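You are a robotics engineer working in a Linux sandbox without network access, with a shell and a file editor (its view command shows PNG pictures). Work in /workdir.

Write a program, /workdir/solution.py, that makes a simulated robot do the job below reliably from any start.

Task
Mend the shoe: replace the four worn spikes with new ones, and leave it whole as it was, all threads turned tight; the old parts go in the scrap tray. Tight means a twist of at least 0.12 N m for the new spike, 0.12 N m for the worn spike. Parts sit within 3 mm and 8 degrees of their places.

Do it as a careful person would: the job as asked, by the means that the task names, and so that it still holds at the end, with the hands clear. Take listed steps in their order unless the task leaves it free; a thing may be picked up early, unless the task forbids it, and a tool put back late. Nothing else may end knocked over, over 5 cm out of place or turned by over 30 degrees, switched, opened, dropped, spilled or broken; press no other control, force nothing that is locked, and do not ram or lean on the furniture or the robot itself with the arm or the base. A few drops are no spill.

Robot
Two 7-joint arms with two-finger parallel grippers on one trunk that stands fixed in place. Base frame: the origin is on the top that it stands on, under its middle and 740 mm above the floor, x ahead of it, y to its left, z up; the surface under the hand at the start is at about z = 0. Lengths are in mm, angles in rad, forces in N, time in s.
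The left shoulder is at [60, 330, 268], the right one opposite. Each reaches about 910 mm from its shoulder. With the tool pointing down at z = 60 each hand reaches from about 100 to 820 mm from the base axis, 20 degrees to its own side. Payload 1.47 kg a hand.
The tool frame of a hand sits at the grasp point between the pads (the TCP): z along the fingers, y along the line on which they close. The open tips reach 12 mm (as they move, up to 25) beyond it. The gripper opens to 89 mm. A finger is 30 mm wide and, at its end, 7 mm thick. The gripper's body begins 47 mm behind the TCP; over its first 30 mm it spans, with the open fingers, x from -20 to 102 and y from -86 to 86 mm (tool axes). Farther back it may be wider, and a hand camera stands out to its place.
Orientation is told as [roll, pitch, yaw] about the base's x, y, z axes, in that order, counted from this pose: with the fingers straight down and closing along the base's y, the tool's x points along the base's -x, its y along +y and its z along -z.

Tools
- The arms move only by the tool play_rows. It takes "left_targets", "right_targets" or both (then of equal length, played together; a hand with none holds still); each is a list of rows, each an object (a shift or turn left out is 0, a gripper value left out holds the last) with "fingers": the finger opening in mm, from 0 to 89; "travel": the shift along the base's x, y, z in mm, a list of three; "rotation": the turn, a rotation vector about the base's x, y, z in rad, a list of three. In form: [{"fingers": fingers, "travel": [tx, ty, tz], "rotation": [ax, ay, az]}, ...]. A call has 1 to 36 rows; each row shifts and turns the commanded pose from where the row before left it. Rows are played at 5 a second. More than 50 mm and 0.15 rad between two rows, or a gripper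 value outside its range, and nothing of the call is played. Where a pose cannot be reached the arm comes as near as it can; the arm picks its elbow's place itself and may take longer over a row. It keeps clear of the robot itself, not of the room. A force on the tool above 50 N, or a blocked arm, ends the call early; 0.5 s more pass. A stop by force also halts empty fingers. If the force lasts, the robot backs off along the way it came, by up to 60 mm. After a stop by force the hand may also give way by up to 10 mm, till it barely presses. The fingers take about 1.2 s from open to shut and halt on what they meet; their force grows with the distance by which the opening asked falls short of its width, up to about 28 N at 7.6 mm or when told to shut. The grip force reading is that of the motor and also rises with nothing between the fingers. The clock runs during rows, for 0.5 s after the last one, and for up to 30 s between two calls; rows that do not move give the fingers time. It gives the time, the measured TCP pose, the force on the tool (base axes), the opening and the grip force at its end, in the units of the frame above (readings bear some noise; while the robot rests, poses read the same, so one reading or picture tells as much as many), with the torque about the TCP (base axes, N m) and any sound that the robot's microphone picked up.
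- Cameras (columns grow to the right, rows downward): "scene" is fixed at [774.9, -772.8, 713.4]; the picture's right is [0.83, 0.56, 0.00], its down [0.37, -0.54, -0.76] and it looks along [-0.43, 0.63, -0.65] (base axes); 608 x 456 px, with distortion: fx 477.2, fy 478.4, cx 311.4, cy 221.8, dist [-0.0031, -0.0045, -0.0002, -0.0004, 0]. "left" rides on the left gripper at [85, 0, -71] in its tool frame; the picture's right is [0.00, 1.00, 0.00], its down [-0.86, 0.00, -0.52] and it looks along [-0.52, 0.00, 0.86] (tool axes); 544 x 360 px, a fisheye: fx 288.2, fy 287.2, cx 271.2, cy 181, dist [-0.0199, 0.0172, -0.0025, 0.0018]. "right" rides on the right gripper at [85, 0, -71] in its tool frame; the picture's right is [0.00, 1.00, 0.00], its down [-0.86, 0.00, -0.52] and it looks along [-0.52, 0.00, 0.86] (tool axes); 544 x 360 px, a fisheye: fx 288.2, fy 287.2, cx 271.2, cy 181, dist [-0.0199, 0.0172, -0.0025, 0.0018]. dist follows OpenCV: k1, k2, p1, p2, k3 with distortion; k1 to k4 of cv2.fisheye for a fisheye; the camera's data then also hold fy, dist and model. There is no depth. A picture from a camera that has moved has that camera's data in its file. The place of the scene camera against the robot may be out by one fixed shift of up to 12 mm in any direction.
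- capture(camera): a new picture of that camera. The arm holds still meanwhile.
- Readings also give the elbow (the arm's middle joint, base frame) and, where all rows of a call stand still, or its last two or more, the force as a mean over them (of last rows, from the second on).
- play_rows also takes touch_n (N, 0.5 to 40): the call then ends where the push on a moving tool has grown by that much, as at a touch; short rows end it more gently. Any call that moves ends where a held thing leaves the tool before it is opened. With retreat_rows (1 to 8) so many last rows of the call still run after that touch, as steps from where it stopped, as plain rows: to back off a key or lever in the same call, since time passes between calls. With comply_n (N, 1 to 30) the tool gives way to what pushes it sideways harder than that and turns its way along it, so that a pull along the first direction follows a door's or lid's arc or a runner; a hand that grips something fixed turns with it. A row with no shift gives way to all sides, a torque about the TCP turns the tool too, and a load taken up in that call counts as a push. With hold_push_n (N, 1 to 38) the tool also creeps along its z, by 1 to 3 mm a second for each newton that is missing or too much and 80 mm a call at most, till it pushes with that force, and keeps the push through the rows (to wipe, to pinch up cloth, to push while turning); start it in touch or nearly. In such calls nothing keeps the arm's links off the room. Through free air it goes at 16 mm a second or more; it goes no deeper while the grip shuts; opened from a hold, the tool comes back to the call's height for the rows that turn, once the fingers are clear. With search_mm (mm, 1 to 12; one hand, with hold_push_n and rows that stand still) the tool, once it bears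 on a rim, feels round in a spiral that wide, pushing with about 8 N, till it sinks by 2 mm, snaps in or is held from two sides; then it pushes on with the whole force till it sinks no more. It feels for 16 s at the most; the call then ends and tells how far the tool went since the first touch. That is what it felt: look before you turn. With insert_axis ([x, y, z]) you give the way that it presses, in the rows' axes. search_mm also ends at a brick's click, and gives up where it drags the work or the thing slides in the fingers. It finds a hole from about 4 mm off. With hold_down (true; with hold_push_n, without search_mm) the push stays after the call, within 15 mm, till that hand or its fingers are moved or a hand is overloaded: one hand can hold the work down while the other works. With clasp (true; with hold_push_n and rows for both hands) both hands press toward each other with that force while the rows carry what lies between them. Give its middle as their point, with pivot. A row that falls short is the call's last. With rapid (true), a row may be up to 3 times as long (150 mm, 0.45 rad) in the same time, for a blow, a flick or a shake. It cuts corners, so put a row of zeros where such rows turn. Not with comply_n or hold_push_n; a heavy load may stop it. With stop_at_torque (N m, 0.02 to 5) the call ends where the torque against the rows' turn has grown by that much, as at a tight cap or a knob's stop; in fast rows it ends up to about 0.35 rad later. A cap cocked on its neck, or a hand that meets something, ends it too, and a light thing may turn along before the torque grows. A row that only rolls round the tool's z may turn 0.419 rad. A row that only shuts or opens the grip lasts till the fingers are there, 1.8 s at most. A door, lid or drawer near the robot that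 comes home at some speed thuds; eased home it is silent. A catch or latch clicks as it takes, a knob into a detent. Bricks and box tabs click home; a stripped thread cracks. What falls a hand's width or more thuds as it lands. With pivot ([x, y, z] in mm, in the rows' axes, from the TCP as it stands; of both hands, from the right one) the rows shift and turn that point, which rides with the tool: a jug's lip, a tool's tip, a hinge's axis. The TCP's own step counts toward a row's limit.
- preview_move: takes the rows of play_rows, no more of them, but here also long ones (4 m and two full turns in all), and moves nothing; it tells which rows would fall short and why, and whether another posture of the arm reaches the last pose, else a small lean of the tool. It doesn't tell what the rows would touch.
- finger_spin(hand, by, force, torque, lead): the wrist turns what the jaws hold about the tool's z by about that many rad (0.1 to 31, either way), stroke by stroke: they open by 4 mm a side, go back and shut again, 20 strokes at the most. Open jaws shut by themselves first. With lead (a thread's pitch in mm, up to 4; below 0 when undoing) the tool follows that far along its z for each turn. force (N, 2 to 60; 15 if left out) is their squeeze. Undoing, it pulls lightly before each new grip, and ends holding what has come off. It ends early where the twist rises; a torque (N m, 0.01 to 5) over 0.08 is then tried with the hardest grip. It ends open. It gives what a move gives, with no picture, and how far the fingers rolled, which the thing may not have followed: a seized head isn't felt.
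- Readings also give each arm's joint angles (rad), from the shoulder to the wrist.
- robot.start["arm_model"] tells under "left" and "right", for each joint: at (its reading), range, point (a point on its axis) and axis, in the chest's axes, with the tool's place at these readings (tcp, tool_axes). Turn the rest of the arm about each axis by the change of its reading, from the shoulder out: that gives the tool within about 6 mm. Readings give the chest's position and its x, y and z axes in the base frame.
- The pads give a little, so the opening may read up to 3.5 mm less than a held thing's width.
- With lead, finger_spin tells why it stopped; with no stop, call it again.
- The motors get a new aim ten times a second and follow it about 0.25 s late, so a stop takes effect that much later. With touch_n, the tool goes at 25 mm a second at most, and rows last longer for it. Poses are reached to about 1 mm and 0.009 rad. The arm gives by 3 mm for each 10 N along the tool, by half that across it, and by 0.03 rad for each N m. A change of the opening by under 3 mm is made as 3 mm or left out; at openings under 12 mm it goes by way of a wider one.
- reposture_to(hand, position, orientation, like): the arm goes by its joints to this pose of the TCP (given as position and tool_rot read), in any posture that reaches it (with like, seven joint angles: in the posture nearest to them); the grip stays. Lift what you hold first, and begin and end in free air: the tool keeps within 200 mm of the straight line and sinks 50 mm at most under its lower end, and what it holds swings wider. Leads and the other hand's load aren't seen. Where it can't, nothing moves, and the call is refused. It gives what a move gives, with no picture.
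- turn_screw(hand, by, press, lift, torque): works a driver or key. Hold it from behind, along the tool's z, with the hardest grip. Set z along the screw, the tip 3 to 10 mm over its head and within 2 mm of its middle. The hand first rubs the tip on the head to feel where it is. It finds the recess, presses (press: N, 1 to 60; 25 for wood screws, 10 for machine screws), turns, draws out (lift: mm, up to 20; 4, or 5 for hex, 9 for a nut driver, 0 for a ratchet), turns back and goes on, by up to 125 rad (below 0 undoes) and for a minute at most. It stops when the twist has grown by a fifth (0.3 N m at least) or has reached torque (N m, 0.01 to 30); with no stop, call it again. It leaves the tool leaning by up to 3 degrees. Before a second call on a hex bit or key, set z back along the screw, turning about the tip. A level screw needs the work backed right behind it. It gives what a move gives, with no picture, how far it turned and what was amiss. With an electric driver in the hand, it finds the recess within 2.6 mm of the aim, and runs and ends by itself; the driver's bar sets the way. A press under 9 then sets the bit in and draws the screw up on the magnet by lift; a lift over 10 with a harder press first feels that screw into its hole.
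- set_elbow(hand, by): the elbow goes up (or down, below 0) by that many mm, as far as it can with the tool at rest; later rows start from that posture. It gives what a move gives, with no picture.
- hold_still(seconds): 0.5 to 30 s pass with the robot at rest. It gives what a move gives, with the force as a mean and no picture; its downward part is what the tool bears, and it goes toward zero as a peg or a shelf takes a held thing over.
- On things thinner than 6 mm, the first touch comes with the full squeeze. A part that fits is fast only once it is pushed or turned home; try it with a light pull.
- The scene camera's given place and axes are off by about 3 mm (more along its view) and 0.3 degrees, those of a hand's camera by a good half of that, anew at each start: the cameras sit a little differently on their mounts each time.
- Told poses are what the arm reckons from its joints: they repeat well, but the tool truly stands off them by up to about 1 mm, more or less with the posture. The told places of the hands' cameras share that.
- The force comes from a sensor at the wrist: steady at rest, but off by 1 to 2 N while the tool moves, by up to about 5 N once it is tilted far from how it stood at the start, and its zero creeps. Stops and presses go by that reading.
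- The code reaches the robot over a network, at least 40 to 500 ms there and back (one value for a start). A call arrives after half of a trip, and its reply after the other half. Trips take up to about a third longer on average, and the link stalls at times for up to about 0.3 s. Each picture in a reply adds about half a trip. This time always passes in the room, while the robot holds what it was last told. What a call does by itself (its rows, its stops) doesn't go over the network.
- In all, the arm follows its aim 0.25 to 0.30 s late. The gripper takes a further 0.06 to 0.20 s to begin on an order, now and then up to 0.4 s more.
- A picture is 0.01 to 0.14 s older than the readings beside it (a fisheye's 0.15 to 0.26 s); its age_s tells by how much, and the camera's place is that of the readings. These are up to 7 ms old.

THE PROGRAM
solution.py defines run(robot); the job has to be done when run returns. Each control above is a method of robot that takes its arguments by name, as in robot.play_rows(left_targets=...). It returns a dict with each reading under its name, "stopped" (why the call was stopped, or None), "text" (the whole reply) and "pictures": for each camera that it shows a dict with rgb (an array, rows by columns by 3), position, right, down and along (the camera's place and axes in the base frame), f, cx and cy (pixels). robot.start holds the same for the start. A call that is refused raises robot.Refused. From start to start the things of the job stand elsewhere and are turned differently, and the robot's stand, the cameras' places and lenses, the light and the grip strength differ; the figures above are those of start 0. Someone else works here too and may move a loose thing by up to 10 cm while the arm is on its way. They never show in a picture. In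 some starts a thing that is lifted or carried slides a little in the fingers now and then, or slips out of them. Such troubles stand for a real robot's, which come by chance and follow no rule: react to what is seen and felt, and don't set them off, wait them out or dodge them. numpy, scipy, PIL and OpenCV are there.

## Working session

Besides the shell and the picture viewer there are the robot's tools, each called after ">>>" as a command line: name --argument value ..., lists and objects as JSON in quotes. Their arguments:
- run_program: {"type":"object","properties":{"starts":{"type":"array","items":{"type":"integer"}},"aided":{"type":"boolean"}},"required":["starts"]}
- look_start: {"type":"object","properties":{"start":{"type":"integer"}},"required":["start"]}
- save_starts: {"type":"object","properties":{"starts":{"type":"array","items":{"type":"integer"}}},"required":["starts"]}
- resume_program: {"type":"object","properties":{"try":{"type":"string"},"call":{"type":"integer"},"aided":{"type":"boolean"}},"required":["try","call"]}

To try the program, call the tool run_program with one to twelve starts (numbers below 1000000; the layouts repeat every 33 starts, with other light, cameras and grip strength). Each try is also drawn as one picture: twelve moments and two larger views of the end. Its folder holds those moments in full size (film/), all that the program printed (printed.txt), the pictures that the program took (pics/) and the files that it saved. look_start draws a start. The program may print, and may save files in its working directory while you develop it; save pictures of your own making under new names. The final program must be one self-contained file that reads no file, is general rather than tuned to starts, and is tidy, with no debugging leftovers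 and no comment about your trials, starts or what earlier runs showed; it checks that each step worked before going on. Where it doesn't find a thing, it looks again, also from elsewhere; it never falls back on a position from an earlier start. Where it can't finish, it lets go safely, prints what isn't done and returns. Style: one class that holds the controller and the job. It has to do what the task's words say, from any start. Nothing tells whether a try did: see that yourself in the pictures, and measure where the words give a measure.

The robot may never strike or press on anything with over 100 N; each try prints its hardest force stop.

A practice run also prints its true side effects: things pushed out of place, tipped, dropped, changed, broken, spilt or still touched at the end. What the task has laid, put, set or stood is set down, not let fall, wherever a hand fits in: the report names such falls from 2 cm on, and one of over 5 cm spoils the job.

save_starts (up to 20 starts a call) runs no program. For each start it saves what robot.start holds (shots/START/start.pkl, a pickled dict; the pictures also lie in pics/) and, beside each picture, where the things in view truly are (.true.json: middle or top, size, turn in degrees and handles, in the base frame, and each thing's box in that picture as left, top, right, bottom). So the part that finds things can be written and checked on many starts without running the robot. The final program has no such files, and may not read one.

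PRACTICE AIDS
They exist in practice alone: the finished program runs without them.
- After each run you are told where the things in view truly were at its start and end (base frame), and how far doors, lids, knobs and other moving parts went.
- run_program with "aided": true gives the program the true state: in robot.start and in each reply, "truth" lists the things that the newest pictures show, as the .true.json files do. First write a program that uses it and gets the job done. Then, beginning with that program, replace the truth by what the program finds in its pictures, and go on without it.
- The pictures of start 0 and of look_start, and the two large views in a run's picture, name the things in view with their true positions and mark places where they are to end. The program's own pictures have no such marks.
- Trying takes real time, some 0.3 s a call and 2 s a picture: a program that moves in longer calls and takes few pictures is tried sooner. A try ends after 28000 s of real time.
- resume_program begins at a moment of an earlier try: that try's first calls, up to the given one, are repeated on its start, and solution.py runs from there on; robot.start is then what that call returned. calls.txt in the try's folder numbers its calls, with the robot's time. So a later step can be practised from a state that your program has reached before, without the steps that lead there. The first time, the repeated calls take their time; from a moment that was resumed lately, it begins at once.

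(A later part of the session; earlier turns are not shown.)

```bash
cd /workdir; cat src/a_geometry.py
```

```text
"""Replace the worn spikes of a shoe that stands sole up on a cobbler's last.

Lengths are in mm and angles in rad. A pose is a 4 x 4 matrix in the robot's base frame unless
its name says otherwise. A step that goes wrong raises RuntimeError; the job then backs off,
looks again and takes up whatever is left to do.
"""
import time
from collections import Counter
from functools import partial
from itertools import combinations, permutations, product
from types import SimpleNamespace as Record

import cv2
import numpy as np
from scipy.optimize import least_squares
from scipy.spatial.transform import Rotation

HANDS = ("left", "right")
UP = np.array([0.0, 0.0, 1.0])
FINGERS_DOWN = np.diag([-1.0, 1.0, -1.0, 1.0])

# The shoe, in its own frame: the origin is on the bench under the heel socket, x points to the heel.
SOCKETS = np.array([(0, 0), (-50, -25.9), (-50, 25), (-150, -31.1), (-150, 25.2), (-201.8, -34.9),
                    (-201.9, 24.2), (-247.9, -6.8)])
SOLE = 139.0            # height of the treads and of the sockets' mouths
SEATED = 141.0          # height of the middle of a spike that is screwed home
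# Solids are upright rounded boxes: x, y, angle, half length, half width, rounding, bottom, top.
SHOE = np.array([(x, y, 0, 0, 0, radius, bottom, SOLE) for x, y, radius, bottom in (
    (-238, -6, 32, 95), (-215, -6, 43, 82), (-185, -4, 51, 70), (-160, -3, 52, 58), (-130, -2, 48, 45),
    (-100, -1, 44, 28), (-70, -1, 42, 10), (-42, -1, 42, 10), (-15, -1, 42, 20))])
FOOT_PLATE = np.array([(-43, 0, 0, 45, 45, 8, 0, 10)])
BENCH = np.array([(-115, 62, 0, 715, 428, 0, -50, 0)])
KEEP_OUT = np.array([(0, 975, 0, 2000, 500, 0, 0, 2000), (1085, 0, 0, 500, 2000, 0, 0, 2000),
                     (-655, 435, 0, 185, 65, 10, 0, 90), (440, 400, 0, 0, 0, 90, 0, 80),
                     (-1450, 0, 0, 500, 2000, 0, 0, 200)])

# The loose things. A spike's frame sits in the middle of its disc, z points from stem to prongs.
TRAY_SIZE, TRAY_FLOOR = (160, 120, 30), 4.0
BLOCK_SIZE = (120, 110, 16)
SPIKE_RADIUS, STEM_END = 12.5, 7.0
PRONG_TOP = {"new": 7.5, "worn": 5.0}

# Turning and gripping.
PITCH = 3.0             # of the thread
STROKE = 2 * np.pi / 3  # one turn of the wrist; two prongs on, so that the pads meet the same faces
SNUG, TIGHT = 0.10, 0.19  # N m; the job asks for 0.12
LEAST_TURN = 4.5        # a spike that gets tight sooner sits crooked in its thread
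OPEN = 36.0             # finger opening round a spike
TIP = 25.0              # how far the fingertips reach beyond the TCP when they hold a spike
BITE = 2.5              # how far they reach beyond the middle of the disc
HOVER = 60.0
PITCHES = np.radians([0, 10, -10, 20, -20, 28, -28, 35, -35, 42, 50, 57])

# The robot: capsules (link, end, end, radius) of the right arm from its shoulder with all joints at
# zero, balls (x, y, z, radius, margin) of the hand in the tool frame, and the stand between the arms.
ARM_CAPSULES = (
    (0, (0, 0, -235), (0, 0, -120), 48), (0, (-45, 0, -240), (-80, 0, -240), 23),
    (1, (0, 0, -85), (0, 0, -20), 47), (1, (0, -10, 0), (0, 30, 0), 52),
    (2, (0, 75, 0), (0, 75, 105), 52), (2, (0, 38, 108), (0, 0, 110), 50), (2, (0, 0, 150), (0, 0, 200), 47),
    (3, (17, 0, 227), (40, 0, 262), 46), (3, (52, -15, 293), (52, 15, 293), 47),
    (4, (52, -65, 293), (-20, -65, 365), 47), (4, (-22, -32, 367), (-25, 0, 370), 45),
    (4, (-25, 0, 405), (-25, 0, 480), 42), (5, (-25, -18, 510), (-25, -55, 570), 42),
    (5, (-25, -55, 602), (-25, -55, 635), 42), (6, (-25, 0, 635), (-101, 0, 625), 46),
    (6, (-101, 0, 657), (-101, 0, 720), 43))
HAND_BALLS = np.array(
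    [(x, side * (OPEN / 2 + 3.5), z, 3.5, 1) for side in (1, -1) for x in (-11.5, 0, 11.5) for z in (20.5, 12)]
    + [(x, side * (OPEN / 2 + 5), z, 9, 3) for side in (1, -1) for x in (-7, 7) for z in (0, -14)]
    + [(0, side * y, z, radius, 6) for side in (1, -1) for y, z, radius in (
        (35, -27, 17), (47, -40, 17), (62, -55, 17), (56, -80, 17), (32, -69, 25), (26, -98, 32), (52, -142, 13))]
    + [(-46, y, z, 20, 6) for y in (-8, 8) for z in (-87, -110)]
    + [(0, 0, -69, 25, 6), (0, 0, -122, 42, 6), (0, 0, -148, 42, 6), (88, 0, -78, 21, 6), (66, 0, -92, 11, 6),
       (48, 0, -103, 11, 6)])
LINK_MARGIN = 14.0
STAND = np.array([(0, 0, 0, 0, 0, 46, 0, 72), (-24, 0, 0, 76, 15, 20, 68, 106)])
MAST = np.array([(-0.225 * (z - 95), 0, z, 21) for z in range(110, 900, 22)])
LENS = np.array([85.0, 0.0, -71.0])


# ---------------------------------------------------------------------------------------------- geometry

def pose_at(position=(0, 0, 0), turn=(0, 0, 0)):
    """The pose with this position and this rotation vector."""
    pose = np.eye(4)
    pose[:3, :3] = Rotation.from_rotvec(turn).as_matrix()
    pose[:3, 3] = position
    return pose


def tool_pose(position, yaw, pitch=0.0, roll=0.0):
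    """Fingers down, then leant about the closing line (positive lifts the camera) and across it."""
    return pose_at(position, yaw * UP) @ pose_at(turn=(roll, pitch, 0)) @ FINGERS_DOWN


def shifted(pose, shift):
    return pose_at(shift) @ pose


def backed(pose, distance):
    """The pose drawn back along its own z."""
    return pose @ pose_at(-distance * UP)


def rolled(pose, angle):
    """A tool that points down, turned anticlockwise as seen from above."""
    return pose @ pose_at(turn=-angle * UP)


def carry(pose, points):
    return np.asarray(points, float) @ pose[:3, :3].T + pose[:3, 3]


def unit(vectors):
    return vectors / np.linalg.norm(vectors, axis=-1, keepdims=True)


def distance(a, b):
    return np.linalg.norm(np.asarray(a) - b, axis=-1)


def wrapped(angle):
    return (angle + np.pi) % (2 * np.pi) - np.pi


def heading(pose):
    return np.arctan2(pose[1, 0], pose[0, 0])


def tilt(pose):
    return np.arccos(np.clip(pose[2, 2], -1, 1))


def difference(goal, pose):
    """Shift and rotation vector, in base axes, from poses to goals."""
    turn = goal[..., :3, :3] @ np.swapaxes(pose[..., :3, :3], -1, -2)
    return goal[..., :3, 3] - pose[..., :3, 3], Rotation.from_matrix(turn).as_rotvec()


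def placed(solids, pose):
    """Solids given in an upright frame, in the base frame."""
    solids = np.array(solids, float)
    solids[:, :2] = solids[:, :2] @ pose[:2, :2].T + pose[:2, 3]
    solids[:, 2] += heading(pose)
    return solids


def outline_distance(points, solid):
    """Signed distance of points from a solid's ground plan."""
    x, y, angle, length, width, rounding = map(float, solid[:6])
    cos, sin = float(np.cos(angle)), float(np.sin(angle))
    dx, dy = points[..., 0] - x, points[..., 1] - y
    u, v = np.abs(cos * dx + sin * dy) - length, np.abs(cos * dy - sin * dx) - width
    return np.sqrt(np.maximum(u, 0) ** 2 + np.maximum(v, 0) ** 2) + np.minimum(np.maximum(u, v), 0) - rounding


def solid_distance(points, solids):
    """Signed distance of points from the nearest solid; only meant for the first 120 mm."""
    flat = np.asarray(points, np.float32).reshape(-1, 3)
    nearest = np.full(len(flat), 120, np.float32)
    for top in set(solids[:, 7]):
        low = np.flatnonzero(flat[:, 2] < top + 120)
        some, best = flat[low], nearest[low]
        for solid in solids[solids[:, 7] == top]:
            side = outline_distance(some, solid)
            end = np.maximum(float(solid[6]) - some[:, 2], some[:, 2] - float(top))
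            outside = np.sqrt(np.maximum(side, 0) ** 2 + np.maximum(end, 0) ** 2)
            best = np.minimum(best, outside + np.minimum(np.maximum(side, end), 0))
        nearest[low] = best
    return nearest.reshape(np.shape(points)[:-1])


def ball_distance(points, balls):
    """Distance of points from the nearest of some balls (x, y, z, radius)."""
    flat, centres = np.asarray(points, np.float32).reshape(-1, 3), balls[:, :3].astype(np.float32)
    squared = (flat ** 2).sum(1)[:, None] + (centres ** 2).sum(1) - 2 * flat @ centres.T
    return (np.sqrt(np.maximum(squared, 0)) - balls[:, 3].astype(np.float32)).min(1).reshape(np.shape(points)[:-1])


# -------------------------------------------------------------------------------------------- kinematics

def model_arm(start, hand):
    """The arm's joints as twists, and its body as balls that ride on its links."""
    told = start["arm_model"][hand]
    chest = pose_at(start["chest position"])
    chest[:3, :3] = np.transpose(start["chest axes"])
    points, axes = carry(chest, told["point"]), unit(np.array(told["axis"]) @ chest[:3, :3].T)
    twists = np.zeros((7, 4, 4))
    twists[:, :3, :3] = np.cross(np.eye(3), axes[:, None])
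    twists[:, :3, 3] = np.cross(points, axes)
    tool = pose_at(told["tcp"])
    tool[:3, :3] = np.transpose(told["tool_axes"])
    arm = Record(at=np.array(told["at"]), limits=np.transpose(told["range"]), points=points, axes=axes,
                 twists=twists, squares=twists @ twists, tool=chest @ tool, shoulder=points[0])
    from_zero = np.linalg.inv(link_poses(arm, np.zeros((1, 7)))[0])
    mirror = (1, -1 if hand == "left" else 1, 1)
    balls = [(link, *carry(from_zero[link], arm.shoulder + centre * mirror), radius, LINK_MARGIN)
             for link, a, b, radius in ARM_CAPSULES for centre in np.linspace(a, b, int(distance(a, b) / 40) + 2)]
    balls = np.array(balls + [(7, *carry(arm.tool, ball[:3]), *ball[3:]) for ball in HAND_BALLS])
    arm.link, arm.radius, arm.margin = balls[:, 0].astype(int), balls[:, 4], balls[:, 5]
    arm.centres = np.c_[balls[:, 1:4], np.ones(len(balls))]
    apart = arm.link[:, None] - arm.link
    arm.pairs = np.nonzero((apart >= 4) | (apart >= 2) & (arm.link[:, None] == 7) & (arm.radius[:, None] == 21))
    return arm


def link_poses(arm, joints):
    """How each of the eight links is displaced, for rows of joint angles."""
    angles = (joints - arm.at)[:, :, None, None]
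    steps = np.eye(4) + np.sin(angles) * arm.twists + (1 - np.cos(angles)) * arm.squares
    links = np.empty((len(joints), 8, 4, 4))
    links[:, 0] = np.eye(4)
    for joint in range(7):
        links[:, joint + 1] = links[:, joint] @ steps[:, joint]
    return links


def tool_poses(arm, joints):
    return link_poses(arm, joints)[:, 7] @ arm.tool


def ball_centres(arm, joints):
    links = link_poses(arm, joints)
    return np.concatenate([links[:, link, :3] @ arm.centres[arm.link == link].T for link in range(8)], 2).swapaxes(1, 2)


def reach(arm, joints, goals, steps):
    """Least joint motion toward the goals, as the robot itself follows rows; also tells which got there."""
    lever = 200.0
    for step in range(steps + 1):
        links = link_poses(arm, joints)
        tool = links[:, 7] @ arm.tool
        shift, turn = difference(goals, tool)
        error = np.c_[shift, lever * turn]
        if step == steps:
            return joints, np.linalg.norm(error, axis=1) < 1.5
        axes = np.einsum("njab,jb->nja", links[:, :7, :3, :3], arm.axes)
        points = np.einsum("njab,jb->nja", links[:, :7, :3, :3], arm.points) + links[:, :7, :3, 3]
        rates = np.concatenate([np.cross(axes, tool[:, None, :3, 3] - points), lever * axes], 2)
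        change = (rates @ np.linalg.solve(rates.swapaxes(1, 2) @ rates + 25 * np.eye(6), error[..., None]))[..., 0]
        joints = joints + change / np.maximum(1, np.abs(change).max(1, keepdims=True) / 0.5)


def seed_postures(arm, goals, present):
    """First guesses for each goal: the present posture, and the elbow up or leaning to either side."""
    toward = goals[:, :3, 3] - 200 * goals[:, :3, 2] - arm.shoulder
    leans = ((0.7, -0.5, -0.6, -0.4), (1.4, -0.9, -1.1, -0.9), (1.5, 0.7, -1.9, 0.7), (2.2, -1.2, -1.3, -1.2))
    shapes = [(0, 0, 0, 2, 0, 1.2, 0)] + [(side * base, lean, side * upper, 2.1, side * lower, 1.3, 0)
                                          for side in (1, -1) for base, lean, upper, lower in leans]
    seeds = np.repeat([shapes], len(goals), 0)
    seeds[:, :, 0] += np.sign(arm.axes[0, 2]) * np.arctan2(toward[:, 1], toward[:, 0])[:, None]
    return np.concatenate([np.broadcast_to(present, (len(goals), 1, 7)), seeds], 1)
```

```bash
cd /workdir; cat src/c_class.py
```

```text
class Cobbler:
    """The controller and the job."""

    def __init__(self, robot):
        self.robot, self.readings = robot, robot.start
        self.arms = {hand: model_arm(robot.start, hand) for hand in HANDS}
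        self.random = np.random.default_rng(0)
        self.hand = None            # the hand at work; the other one is parked
        self.parking = {}           # hand -> joint angles
        self.held = None            # the spike in the hand: its kind and its pose in the tool frame
        self.shoe = None            # pose of the shoe
        self.sightings = []         # of spikes in their sockets, to place the shoe and the cameras
        self.corrections = {camera: np.eye(4) for camera in ("scene", *HANDS)}
        self.seen = {}              # socket -> what the pictures last showed in it
        self.state = {}             # socket -> "sound", "worn", "empty", "started", "amiss" or "tight"
        self.worn = []              # the sockets that held worn spikes
        self.able = {}              # socket -> the hands that can work on it
        self.boxes = {"tray": None, "block": None}
        self.box_error = {}         # how far each of these two may be off
        self.loose = {"new": [], "worn": []}
        self.scrapped = []          # where worn spikes lie, in the tray's frame
        self.target = None          # where the spike lies that the hand is after
        self.last_place = None      # where a spike last left the hand
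        self.turned = Counter()     # socket -> how far its new spike has been screwed in
        self.tries, self.failures = Counter(), Counter()  # by the step's name
        self.missed = []            # places where a spike was not got
        self.variety = 0.05         # scatter on the prices, so that a step that failed is tried another way

    # ------------------------------------------------------------------------------------------ the room

    def joints(self, hand):
        return np.array(self.readings[hand + "_joint angles"])

    def tool(self, hand=None):
        hand = hand or self.hand
        turn = Rotation.from_euler("xyz", self.readings[hand + "_tool_rot"]).as_rotvec()
        return pose_at(self.readings[hand + "_position"], turn) @ FINGERS_DOWN

    def socket_at(self, socket, height=SEATED):
        return carry(self.shoe, (*SOCKETS[socket], height))

    def box_solid(self, kind, top=None):
        length, width, height = TRAY_SIZE if kind == "tray" else BLOCK_SIZE
        if self.boxes[kind] is None:
            return np.empty((0, 8))
        return placed([(0, 0, 0, length / 2, width / 2, 0, 0, top or height)], self.boxes[kind])

    def solids(self):
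        """All that the arms have to stay off, but for the bench, the mast and each other."""
        solids = [STAND, [(*arm.shoulder[:2], 0, 0, 0, 64, 0, 14) for arm in self.arms.values()],
                  placed([*SHOE, *FOOT_PLATE, *KEEP_OUT], self.shoe), self.box_solid("block"),
                  placed([(x, y, 0, 0, 0, SPIKE_RADIUS, SOLE, SEATED + 7) for x, y in SOCKETS], self.shoe),
                  self.box_solid("tray", TRAY_FLOOR)]
        if self.boxes["tray"] is not None:
            length, width, height = TRAY_SIZE[0] / 2 - 3, TRAY_SIZE[1] / 2 - 3, TRAY_SIZE[2]
            walls = [wall for side in (1, -1) for wall in ((side * length, 0, 0, 0, width, 4, 0, height),
                                                           (0, side * width, 0, length, 0, 4, 0, height))]
            solids.append(placed(walls, self.boxes["tray"]))
        solids += [[(x, y, 0, 0, 0, SPIKE_RADIUS, 0, round(z) + 8)] for x, y, z in self.loose["new"]
                   if self.target is None or distance(self.target, (x, y, z)) > 15]
        return np.concatenate(solids)

    def floors(self, point):
        """The heights at which a thing can rest at this spot, from the top down."""
        under = np.concatenate([placed([*SHOE, *FOOT_PLATE], self.shoe), self.box_solid("block"),
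                                self.box_solid("tray", TRAY_FLOOR)])
        return sorted({0.0} | {solid[7] for solid in under if outline_distance(point, solid) < 0}, reverse=True)

    def on_bench(self, points, border=0):
        return outline_distance(points, placed(BENCH, self.shoe)[0]) < -border

    def balls(self, hand, joints):
        arm = self.arms[hand]
        return np.c_[ball_centres(arm, joints[None])[0], arm.radius]

    def other_arm(self, hand):
        """The mast, and the other arm as it will stand while this hand works."""
        other = HANDS[hand == "left"]
        joints = self.parking.get(other) if other == self.hand else None
        return np.concatenate([MAST, self.balls(other, self.joints(other) if joints is None else joints)])

    def spare(self, centres, radius, margin, robot_balls, travelling):
        """The least room that rows of balls have beyond their margins; on the way, margins are wider."""
        clear = np.minimum(solid_distance(centres, self.solids()), ball_distance(centres, robot_balls) - 5)
        clear = np.minimum(clear, centres[..., 2] - (28 if travelling else 0)) - radius
        if travelling:
            return (clear - np.maximum(margin, 12)).min(-1)
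        return ((clear - margin) * np.where(margin < 4, 6, 1)).min(-1)

    def hand_spare(self, poses, travelling=False):
        centres = HAND_BALLS[:, :3] @ poses[:, :3, :3].swapaxes(1, 2) + poses[:, None, :3, 3]
        posts = [self.balls(hand, self.joints(hand))[self.arms[hand].link == 0] for hand in HANDS]
        return self.spare(centres, HAND_BALLS[:, 3], HAND_BALLS[:, 4], np.concatenate([MAST, *posts]), travelling)

    def arm_spare(self, hand, joints, travelling=False, last_link=7):
        """Room to spare in rows of postures: from the room, the robot itself and the joints' ends."""
        arm = self.arms[hand]
        centres = ball_centres(arm, joints).astype(np.float32)
        some, (a, b) = (arm.link >= 2) & (arm.link <= last_link), arm.pairs
        return np.min([
            self.spare(centres[:, some], arm.radius[some], arm.margin[some], self.other_arm(hand), travelling),
            (distance(centres[:, a], centres[:, b]) - arm.radius[a] - arm.radius[b]).min(1) - LINK_MARGIN,
            120 * (np.minimum(joints - arm.limits[0], arm.limits[1] - joints).min(1) - 0.12),
            950 - centres[..., 2].max(1)], axis=0)

    # ------------------------------------------------------------------------------------------ planning

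    def plan(self, options, hands, sweep=0.0, approach=True):
        """Postures for the options (tool poses with prices), cheapest first; hands maps hands to prices.

        From each the arm can roll the tool by sweep and, with approach, draw it straight back to free air.
        """
        if not options:
            return []
        poses = np.array([option.pose for option in options])
        spare = self.hand_spare(poses, not approach)
        prices = [option.price for option in options] + crowding(spare) + self.variety * self.random.random(len(poses))
        order = [index for index in np.argsort(prices) if spare[index] >= 0]
        plans = []
        for first in range(0, len(order), 24):
            batch = order[first:first + 24]
            for hand, extra in hands.items():
                extra += 1.5 * (hand != self.hand)
                if plans and min(plan.price for plan in plans) < prices[batch[0]] + extra + 1.0:
                    continue
                for index, entry, price in zip(*self.postures(hand, poses[batch], sweep, approach)):
                    plans.append(Record(hand=hand, pose=poses[batch[index]], sweep=sweep, entry=entry,
                                        price=prices[batch[index]] + extra + price))
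        return sorted(plans, key=lambda plan: plan.price)

    def postures(self, hand, poses, sweep, approach):
        """Indices of poses that the hand can work at, the postures in free air to start from, and their prices."""
        arm, present = self.arms[hand], self.joints(hand)
        seeds = seed_postures(arm, poses, present)
        index = np.repeat(np.arange(len(poses)), seeds.shape[1])
        joints, reached = reach(arm, seeds.reshape(-1, 7), poses[index], 22)
        joints = wrapped(joints)
        kept = reached & np.all((joints > arm.limits[0]) & (joints < arm.limits[1]), axis=1)
        if not kept.any():
            return (), (), ()
        index, joints = index[kept], joints[kept]
        spare = self.arm_spare(hand, joints, not approach)

        def follow(joints, rows, goals):
            moved, reached = reach(arm, joints[rows], goals, 2)
            smooth = np.abs(moved - joints[rows])[:, :6].max(1) < 0.25
            spare[rows] = np.minimum(spare[rows], np.where(reached & smooth, self.arm_spare(hand, moved), -1))
            joints[rows] = moved

        turned = joints.copy()
        for angle in np.linspace(0, sweep, 8)[1:] if sweep else ():
            rows = np.flatnonzero(spare >= 0)
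            if len(rows):
                follow(turned, rows, rolled(poses[index[rows]], angle))
        confined = np.full(len(index), approach)
        for back in range(20, 221, 20):
            rows = np.flatnonzero((spare >= 0) & confined)
            if len(rows):
                follow(joints, rows, backed(poses[index[rows]], back))
                if back >= HOVER:
                    confined[rows] = self.arm_spare(hand, joints[rows], True) < (6 if back < 140 else 0)
        kept = (spare >= 0) & ~confined
        return index[kept], joints[kept], crowding(spare[kept]) + 0.3 * joint_way(present, joints[kept])

    def route(self, goal):
        """Postures through which the working arm gets to the goal in free air, or None."""
        hand, limits = self.hand, self.arms[self.hand].limits
        start = self.joints(hand)
        needed = min(12, self.arm_spare(hand, np.array([start, goal]), True).min() - 2)

        def free(a, b):
            count = int(np.abs(b - a) @ (600, 600, 450, 450, 280, 280, 110) / 20) + 2
            return self.arm_spare(hand, np.linspace(a, b, count), True).min() >= needed

        if free(start, goal):
            return [goal]
        outward, inward = [], []
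        for spread in (0.2, 0.35, 0.5, 0.8):
            stops = start + self.random.random((400, 1)) * (goal - start) + self.random.normal(0, spread, (400, 7))
            stops = np.clip(stops, limits[0] + 0.3, limits[1] - 0.3)
            stops = stops[self.arm_spare(hand, stops, True) > needed + 8]
            for stop in stops[np.argsort(joint_way(start, stops) + joint_way(stops, goal))[:40]]:
                leaves, arrives = free(start, stop), free(stop, goal)
                if leaves and arrives:
                    return [stop, goal]
                outward += [stop] * int(leaves)
                inward += [stop] * int(arrives)
            for a, b in sorted(product(outward, inward), key=lambda pair: joint_way(*pair))[:30]:
                if free(a, b):
                    return [a, b, goal]
        return None

    # -------------------------------------------------------------------------------------------- moving

    def take_readings(self, readings):
        self.readings = readings
        if self.held and readings[self.hand + "_grip_width"] < 17:
            self.held, self.last_place = None, self.tool()[:3, 3] * (1, 1, 0) + STEM_END * UP
            raise RuntimeError("the spike has slipped out of the fingers")

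    def play(self, rows, **feel):
        """Play rows; tells whether they ended on the touch or twist asked for, and raises on any other stop."""
        if rows[-1].get("fingers"):
            self.held = None
        self.take_readings(self.robot.play_rows(**{self.hand + "_targets": rows}, **feel))
        stopped = self.readings["stopped"]
        if stopped and not feel.keys() & {"touch_n", "stop_at_torque", "search_mm"}:
            raise RuntimeError(stopped)
        if "out of reach" in self.readings["text"]:
            raise RuntimeError("the arm fell short")
        return bool(stopped)

    def rows_to(self, goal, step):
        shift, turn = difference(goal, self.tool())
        count = int(max(np.linalg.norm(shift) / step, np.linalg.norm(turn) / 0.14)) + 1
        return [{"travel": (shift / count).tolist(), "rotation": (turn / count).tolist()}] * count

    def move(self, goal, exact=False):
        """Straight to a pose, unless that would swing the arm into something."""
        rows = self.rows_to(goal, 20)
        pose, track = self.tool(), [self.joints(self.hand)[None]]
        for row in rows:
            pose = pose_at(pose[:3, 3] + row["travel"], row["rotation"]) @ shifted(pose, -pose[:3, 3])
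            track.append(reach(self.arms[self.hand], track[-1], pose[None], 2)[0])
        spare = self.arm_spare(self.hand, np.concatenate(track), last_link=6)
        if spare.min() < min(-7, spare[0] - 1):
            raise RuntimeError("the arm has no room for a move")
        self.play(rows)
        if exact and distance(self.tool()[:3, 3], goal[:3, 3]) > 1.1:
            self.play(self.rows_to(goal, 20))

    def feel_toward(self, goal, force=3.0):
        """Slowly to a pose; tells whether the tool met something first."""
        return self.play(self.rows_to(goal, 1.5), touch_n=force)

    def twist(self, angle, per_row, **feel):
        """Turn the tool about the vertical, rising or sinking with the thread."""
        count = int(np.ceil(abs(angle) / per_row))
        row = {"rotation": [0, 0, angle / count], "travel": [0, 0, angle / count * PITCH / (2 * np.pi)]}
        return self.play([row] * count, **feel)

    def shut(self):
        self.play([{"fingers": 0}])
        if not 20 < self.readings[self.hand + "_grip_width"] < 29:
            raise RuntimeError("the fingers didn't close on a spike's rim")

    def release(self):
        self.play([{"fingers": OPEN}])

    def withdraw(self):
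        """Draw the tool back along the fingers into free air."""
        start, joints, way = self.tool(), self.joints(self.hand)[None], 0
        while way < 220 and self.arm_spare(self.hand, joints, True)[0] < 6:
            joints, reached = reach(self.arms[self.hand], joints, backed(start, way + 20)[None], 3)
            if not reached[0] or self.arm_spare(self.hand, joints, last_link=6)[0] < -7 and way >= 20:
                break
            if way >= HOVER and self.arm_spare(self.hand, joints)[0] < 0:
                break
            way += 20
        if way:
            self.play(self.rows_to(backed(start, way), 20))

    def swing(self, goal):
        """By the joints to a posture, in legs along which the tool keeps near a straight line."""
        arm = self.arms[self.hand]
        legs = [(self.joints(self.hand), goal)]
        while legs:
            start, end = legs.pop()
            poses = tool_poses(arm, np.linspace(start, end, 15))
            way = poses[:, :3, 3]
            if distance(way, np.linspace(way[0], way[-1], 15)).max() > 110 or way[:, 2].min() < way[[0, -1], 2].min() - 25:
                legs += [((start + end) / 2, end), (start, (start + end) / 2)]
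                continue
            angles = Rotation.from_matrix((poses[-1] @ FINGERS_DOWN)[:3, :3]).as_euler("xyz")
            self.take_readings(self.robot.reposture_to(hand=self.hand, position=way[-1].tolist(),
                                                       orientation=angles.tolist(), like=end.tolist()))
            if self.readings["stopped"] or np.abs(self.joints(self.hand) - end).max() > 0.2:
                raise RuntimeError(self.readings["stopped"] or "the arm took another posture")

    def travel(self, goals):
        """Take the working arm to the first of some postures to which there is a way; returns its index."""
        for index, goal in enumerate(goals[:5]):
            stops = self.route(goal)
            if stops is not None:
                for stop in stops:
                    self.swing(stop)
                return index
        raise RuntimeError("there is no free way for the arm")

    def go(self, plans):
        """Take up the best plan: change hands if need be, and bring the arm to where the approach begins."""
        if not plans:
            raise RuntimeError("no hand can get there")
        if plans[0].hand != self.hand:
            self.park()
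            self.hand = plans[0].hand
        plans = [plan for plan in plans if plan.hand == self.hand]
        return plans[self.travel([plan.entry for plan in plans])]

    def park(self):
        """Fold the working arm away from the shoe and from the other arm, as far as the room allows."""
        hand, present = self.hand, self.joints(self.hand)
        arm, other = self.arms[hand], self.arms[HANDS[hand == "left"]]
        base, lean, upper, elbow = self.random.uniform((-2.7, -0.9, -1.2, 1.2), (2.7, 0.6, 1.2, 2.6), (2500, 4)).T
        postures = np.transpose([base, lean, upper, elbow, 0 * base, np.clip(np.pi - elbow - lean, 0.5, 2.2),
                                 0 * base + np.clip(present[6], -2.5, 2.5)])
        spare = self.arm_spare(hand, postures, True)
        postures, spare = postures[spare > 2], spare[spare > 2]
        centres = ball_centres(arm, postures)
        busy = np.concatenate([carry(self.shoe, [(x, 0, 0) for x in (-350, -150, 50, 200)]), [other.shoulder]])
        nearness = np.maximum(0, 1 - distance(centres[:, :, None, :2], busy[:, :2]).min(2) / 550)
        prices = (25 * (nearness ** 2).mean(1) + 0.15 * joint_way(present, postures) + crowding(spare / 3) / 2
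                  + np.maximum(0, 300 - tool_poses(arm, postures)[:, 2, 3]) / 50)
        goals = []
        for posture in postures[np.argsort(prices)]:
            if len(goals) < 4 and all(joint_way(goal, posture) > 1 for goal in goals):
                goals.append(posture)
        self.travel(goals + [present])
        self.parking[hand] = self.joints(hand)

    def free_hands(self):
        return {self.hand: 0} if self.held else dict.fromkeys(HANDS, 0)
```

```bash
cd /workdir; cat src/d_looking.py
```

```text
    # ------------------------------------------------------------------------------------------- looking

    def capture(self, camera):
        time.sleep(0.3)  # a picture is older than the readings
        return read_picture(camera, self.robot.capture(camera=camera)["pictures"][camera], self.corrections[camera])

    def look(self, camera=None):
        view = self.capture(camera or self.hand)
        self.study(view)
        return view

    def look_at(self, point, unlike=(), ranges=(210, 270, 340), hands=None):
        """Bring a hand's camera to see a point, from another side than the views in unlike."""
        hands = hands or self.free_hands()
        options, along = [], np.arange(20.0, 200, 12)
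        blockers = np.concatenate([placed(SHOE, self.shoe), STAND])
        posts = np.concatenate([MAST] + [self.balls(hand, self.joints(hand))[self.arms[hand].link < 2] for hand in HANDS])
        for yaw, pitch, roll in product(np.arange(12) * np.pi / 6, (0, -0.3, -0.6, 0.35, 0.8), (0, 0.5, -0.5)):
            tool = tool_pose((0, 0, 0), yaw, pitch, roll)
            way = tool[:3, :3] @ (-0.34, 0, 0.94)
            line = point - along[:, None] * way
            clear = np.minimum(solid_distance(line, blockers), ball_distance(line, posts)) - np.minimum(16, along / 2)
            price = 0.6 * abs(pitch) + 0.8 * abs(roll) + np.clip(-clear.min(), 0, 16) / 2
            price += sum(4 * max(0, 1 - distance(way, unit(point - view.pose[:3, 3])) / 0.7) for view in unlike)
            options += [Record(pose=shifted(tool, point - far * way - tool[:3, :3] @ LENS), price=price + far / 130)
                        for far in ranges]
        self.go(self.plan(options, hands, approach=False))
        return self.look()

    def study(self, view):
        """Bring all that is known of the shoe and the loose things up to date with a view."""
        view.depth = self.depth_map(view)
        self.track_sockets(view)
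        for kind in self.boxes:
            self.track_box(view, kind)
        self.track_loose(view, "new")
        if self.strays():
            self.track_loose(view, "worn")

    def depth_map(self, view):
        """How far each pixel's ray gets before the robot or the shoe is in its way."""
        origin, ways = view.pose[:3, 3], rays(view, coarse_pixels(view))
        balls = [MAST] + [self.balls(hand, self.joints(hand)) for hand in HANDS]
        if self.held:
            balls.append([(*(self.tool() @ self.held.inside)[:3, 3], 18)])
        balls = np.concatenate(balls)
        balls = balls[distance(balls[:, :3], origin) > balls[:, 3] + 22]
        ahead = ways @ (balls[:, :3] - origin).T
        hit = (ahead > 0) & (distance(balls[:, :3], origin) ** 2 - ahead ** 2 < (balls[:, 3] + 4) ** 2)
        depth = np.where(hit, ahead, 9999).min(-1)
        solids = np.concatenate([placed(SHOE, self.shoe), STAND])
        for height in (SOLE - 1, 120, 100, 80, 60, 40):
            far = (height - origin[2]) / np.minimum(ways[..., 2], -1e-3)
            inside = (far > 0) & (solid_distance(origin + far[..., None] * ways, solids) <= 0)
            depth = np.where(inside, np.minimum(depth, far), depth)
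        return cv2.resize(depth.astype(np.float32), view.size, interpolation=cv2.INTER_NEAREST)

    def unhidden(self, view, points, border=8):
        columns, rows = np.clip(project(view, points), 0, np.array(view.size) - 1).astype(int).T
        return in_frame(view, points, border) & (view.depth[rows, columns] > distance(points, view.pose[:3, 3]) - 25)

    def plain_to_see(self, view, point):
        round_about = point + np.array([(0, 0, 0), (13, 0, 0), (-13, 0, 0), (0, 13, 0), (0, -13, 0)])
        return self.unhidden(view, round_about).all()

    def without_spikes(self, view, known, points):
        """A mask less the pixels that spikes at these points take up."""
        known = known.astype(np.uint8)
        for point in points:
            if in_frame(view, point, -60):
                cv2.fillConvexPoly(known, cv2.convexHull(project(view, point + 1.3 * SHAPES["new"].points).astype(np.int32)), 0)
        return known > 0

    def spike_patch(self, view, kind, point):
        others = [other for other in self.loose[kind] + [self.socket_at(socket) for socket in range(len(SOCKETS))]
                  if distance(other, point) > 22]
        known = view.depth > distance(point, view.pose[:3, 3]) - 25
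        return cut_patch(view, kind, pose_at(point), self.without_spikes(view, known, others))

    def track_sockets(self, view):
        """Note what sits in each socket, then place the shoe and the cameras by all spikes seen so far."""
        found = [(point, kind) for kind in PRONG_TOP for point, area in blobs(view, view.masks[kind], SEATED) if area > 150]
        for socket in range(len(SOCKETS)):
            place = self.socket_at(socket)
            if unit(view.pose[:3, 3] - place)[2] < 0.45 or not self.plain_to_see(view, place):
                continue
            fits = []
            for kind in PRONG_TOP:
                start = min([point for point, other in found if other == kind and distance(point, place) < 20],
                            key=lambda point: distance(point, place), default=None)
                for point in () if start is None else (start, place):
                    fit = best_fit([self.spike_patch(view, kind, place)], kind, spun(pose_at(point), 2), (8, 8, 0, 0, 0, 0, 1))
                    fits.append((fit.misfit, kind, fit.pose[:3, 3]))
                    if fit.misfit < 0.15:
                        break
            misfit, kind, point = min(fits, key=lambda fit: fit[0], default=(1, None, None))
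            if misfit < 0.45:
                self.seen[socket] = kind
            if misfit < 0.17 and self.state.get(socket) not in ("empty", "started", "amiss"):
                far = distance(point, view.pose[:3, 3])
                self.sightings.append(Record(camera=view.camera, told=view.told, socket=socket, error=0.2 + far / 400 + 5 * misfit,
                                             way=unit(carry(np.linalg.inv(view.pose), point))))
        if self.sightings:
            self.adjust()
            view.pose = view.told @ self.corrections[view.camera]

    def adjust(self):
        cameras = list(self.corrections)
        which, told, ways, sockets, errors = (np.array(column) for column in zip(*(
            (cameras.index(seen.camera), seen.told, seen.way, seen.socket, seen.error) for seen in self.sightings)))
        errors *= np.where(np.arange(len(errors))[::-1] < 12, 1, 1.6)  # the newest share the arm's present error
        slack = np.concatenate([[30, 30, 0.1]] + [[7] * 3 + [0.005] * 3 if camera == "scene" else [1.3] * 3 + [0.003] * 3
                                                  for camera in cameras])

        def unpacked(values):
            values = values * slack
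            return (self.shoe @ pose_at((*values[:2], 0), values[2] * UP),
                    np.array([pose_at(six[:3], six[3:]) for six in values[3:].reshape(-1, 6)]))

        def misses(values):
            shoe, corrections = unpacked(values)
            poses = told @ corrections[which]
            spikes = carry(shoe, np.c_[SOCKETS[sockets], np.full(len(sockets), SEATED)])
            miss = np.cross(np.einsum("nab,nb->na", poses[:, :3, :3], ways), spikes - poses[:, :3, 3])
            return np.append(miss / errors[:, None], values)

        self.shoe, corrections = unpacked(least_squares(misses, np.zeros(len(slack)), loss="soft_l1", f_scale=2).x)
        self.corrections = dict(zip(cameras, corrections))

    def track_box(self, view, kind):
        """Follow the tray or the block, either of which may have been moved."""
        old, middle = self.boxes[kind], SHAPES[kind].points[:, 2].max()
        origin, ground = view.pose[:3, 3], at_height(view, coarse_pixels(view), middle)
        near = self.on_bench(ground) & (distance(ground, self.socket_at(3, 0)) < 650)
        known = (full_size(view, near) > 0.5) & (view.depth > full_size(view, distance(ground, origin)) - 25)
        shown = lambda pose: self.unhidden(view, carry(pose, SHAPES[kind].points)).mean()

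        def error(pose):
            sight = origin - pose[:3, 3]
            return (1.5 + np.linalg.norm(sight) / 150) / max(unit(sight)[2] * shown(pose) ** 2, 0.01)

        patches = [(area, point) for point, area in blobs(view, view.masks[kind] & known, middle) if area > 3500]
        fit = None
        if old is not None and error(old) < 60:
            fit = fit_pose([cut_patch(view, kind, old, known)], kind, old, (15, 15, 0, 0, 0, 0.2, 0))
            if fit.misfit > 0.6 and error(old) < 25:
                self.boxes[kind] = None
        elif old is not None:
            patches = [(area, point) for area, point in patches if distance(point, old[:3, 3]) > 90]
        if patches and (fit is None or fit.misfit > 0.2):
            point = max(patches, key=lambda patch: patch[0])[1]
            turn = heading(self.shoe if old is None else old)
            guesses = [pose_at(point, (turn + k * np.pi / 6) * UP) for k in (0, 1, -1, 2, -2, 3)]
            fit = best_fit([cut_patch(view, kind, guesses[0], known)], kind, guesses, (60, 60, 0, 0, 0, 0.5, 0))
        if fit is not None and fit.misfit < 0.25 and error(fit.pose) < 90:
            doubt = error(fit.pose) * (1 + 4 * fit.misfit)
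            if (self.boxes[kind] is None or doubt < 1.3 * self.box_error[kind]
                    or distance(fit.pose[:3, 3], old[:3, 3]) > doubt + self.box_error[kind]):
                self.boxes[kind], self.box_error[kind] = fit.pose, doubt

    def track_loose(self, view, kind):
        """Renew the list of spikes of one kind that lie about, and note worn ones that lie in the tray."""
        origin, found = view.pose[:3, 3], []
        fitted = np.array([self.socket_at(socket) for socket in range(len(SOCKETS)) if self.state.get(socket) != "empty"])
        for point, area in blobs(view, view.masks[kind], STEM_END):
            way = unit(point - origin)
            if way[2] > -0.35 or np.linalg.norm(np.cross(fitted - origin, way), axis=1).min() < 18:
                continue
            share = lambda floor: (origin[2] - floor - STEM_END) / (origin[2] - STEM_END)
            floor = next(floor for floor in (SOLE, BLOCK_SIZE[2], TRAY_FLOOR, 0.0)
                         if floor in self.floors(origin + share(floor) * (point - origin)))
            point, area = origin + share(floor) * (point - origin), area * share(floor) ** 2
            if not (150 < area < 1300 and self.on_bench(point) and self.unhidden(view, point[None], 0)[0]):
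                continue
            if kind == "worn" and floor == TRAY_FLOOR:
                spot = carry(np.linalg.inv(self.boxes["tray"]), point)
                if self.strays() and self.plain_to_see(view, point) and all(distance(spot, other) > 20 for other in self.scrapped):
                    self.scrapped.append(spot)
            elif kind == "new" or all(outline_distance(point, solid) > 5 for solid in self.box_solid("block")):
                found.append(point)
        self.loose[kind] = found + [old for old in self.loose[kind] if not self.plain_to_see(view, old)
                                    and all(distance(old, point) > 28 for point in found)]

    def search(self, found, what):
        """Look about, from more and more places, till found() holds."""
        spots = [(x, side * 70) for x in (-200, -40) for side in (1, -1)] + [(70, 0), (200, 0), (-330, 0), (-480, 0)]
        spots += [(x, side * 240) for x in (-330, -80, 170) for side in (1, -1)] + [(400, 0)]
        spots = list(carry(self.shoe, [(x, y, STEM_END) for x, y in spots]))
        if self.last_place is not None:
            spots = [self.last_place] + sorted(spots, key=lambda spot: distance(spot, self.last_place))
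        if not found():
            self.look("scene")
        for spot in spots:
            if found():
                return
            try:
                self.look_at(spot, ranges=(300, 380))
            except (RuntimeError, self.robot.Refused) as trouble:
                print(f"Looking for {what}: {trouble}.")
                self.withdraw()
        if not found():
            raise RuntimeError(f"{what} is nowhere to be seen")

    def locate(self, kind, near, views):
        """The pose of the loose spike nearest to a point, and the height of what it rests on."""
        point = min(self.loose[kind], key=lambda point: distance(point, near), default=None)
        if point is None or distance(point, near) > 45:
            raise RuntimeError("the spike isn't where it was seen")
        patches = [self.spike_patch(view, kind, point) for view in views]
        slack = (8, 8, 1 if len(views) == 1 else 6, 0.3, 0.3, 0.3, 1)
        fit = best_fit(patches, kind, spun(pose_at(point)), slack[:3] + (0.04, 0.04, 0, 1))
        if fit.misfit > 0.065:
            turns = [angle * np.array([np.cos(side), np.sin(side), 0]) for angle in (0.5, 1.0, 1.57, 2.15)
                     for side in np.arange(8) * np.pi / 4] + [(np.pi, 0, 0)]
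            guesses = [guess for turn in turns for guess in spun(pose_at(point, turn), 2)]
            toppled = best_fit(patches, kind, guesses, slack)
            if toppled.misfit < 0.8 * fit.misfit - 0.005:
                fit = toppled
        low = lowest_point(kind, fit.pose)
        fit.floor = min({0.0, *self.floors(fit.pose[:3, 3])}, key=lambda floor: abs(floor - low))
        if abs(fit.floor - low) < 5:
            way = fit.pose[:3, 3] - views[-1].pose[:3, 3]
            fit.pose = shifted(fit.pose, way * (fit.floor - low) / way[2])
        self.loose[kind] = [fit.pose[:3, 3] if other is point else other for other in self.loose[kind]]
        return fit

    def look_in_hand(self):
        """See whether the new spike has slid or turned between the pads, as far as one camera can tell."""
        view, tool = self.look(), self.tool()
        spike = tool @ self.held.inside
        sight = spike[:3, 3] - view.pose[:3, 3]
        beside = (rays(view, coarse_pixels(view)) * np.linalg.norm(sight) - sight) @ tool[:3, 1]
        between = full_size(view, np.abs(beside) < SPIKE_RADIUS + 1.5) > 0.5  # the pads mirror the spike
        others = self.loose["new"] + [self.socket_at(socket) for socket, state in self.state.items() if state in ("tight", "sound")]
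        patches = [cut_patch(view, "new", spike, self.without_spikes(view, between, others))]
        axes = np.transpose([unit(np.cross(tool[:3, 1], sight)), tool[:3, 1], unit(sight)])
        slack = (4, 1, 0, 0, 0.1, 0, 1)
        fit = best_fit(patches, "new", spun(spike), slack, axes)
        if fit.misfit > 0.12:
            guesses = [guess for angle in np.arange(1, 12) * np.pi / 6 for guess in spun(shifted(
                pose_at(turn=angle * axes[:, 1]) @ shifted(spike, -spike[:3, 3]), spike[:3, 3]), 2)]
            turned = best_fit(patches, "new", guesses, slack, axes)
            fit = turned if turned.misfit < 0.6 * fit.misfit else fit
        moved = distance(fit.pose[:3, 3], spike[:3, 3]) > 3 or distance(fit.pose[:3, 2], spike[:3, 2]) > 0.15
        if moved and fit.misfit < 0.2:
            self.held.inside = np.linalg.inv(tool) @ fit.pose
```

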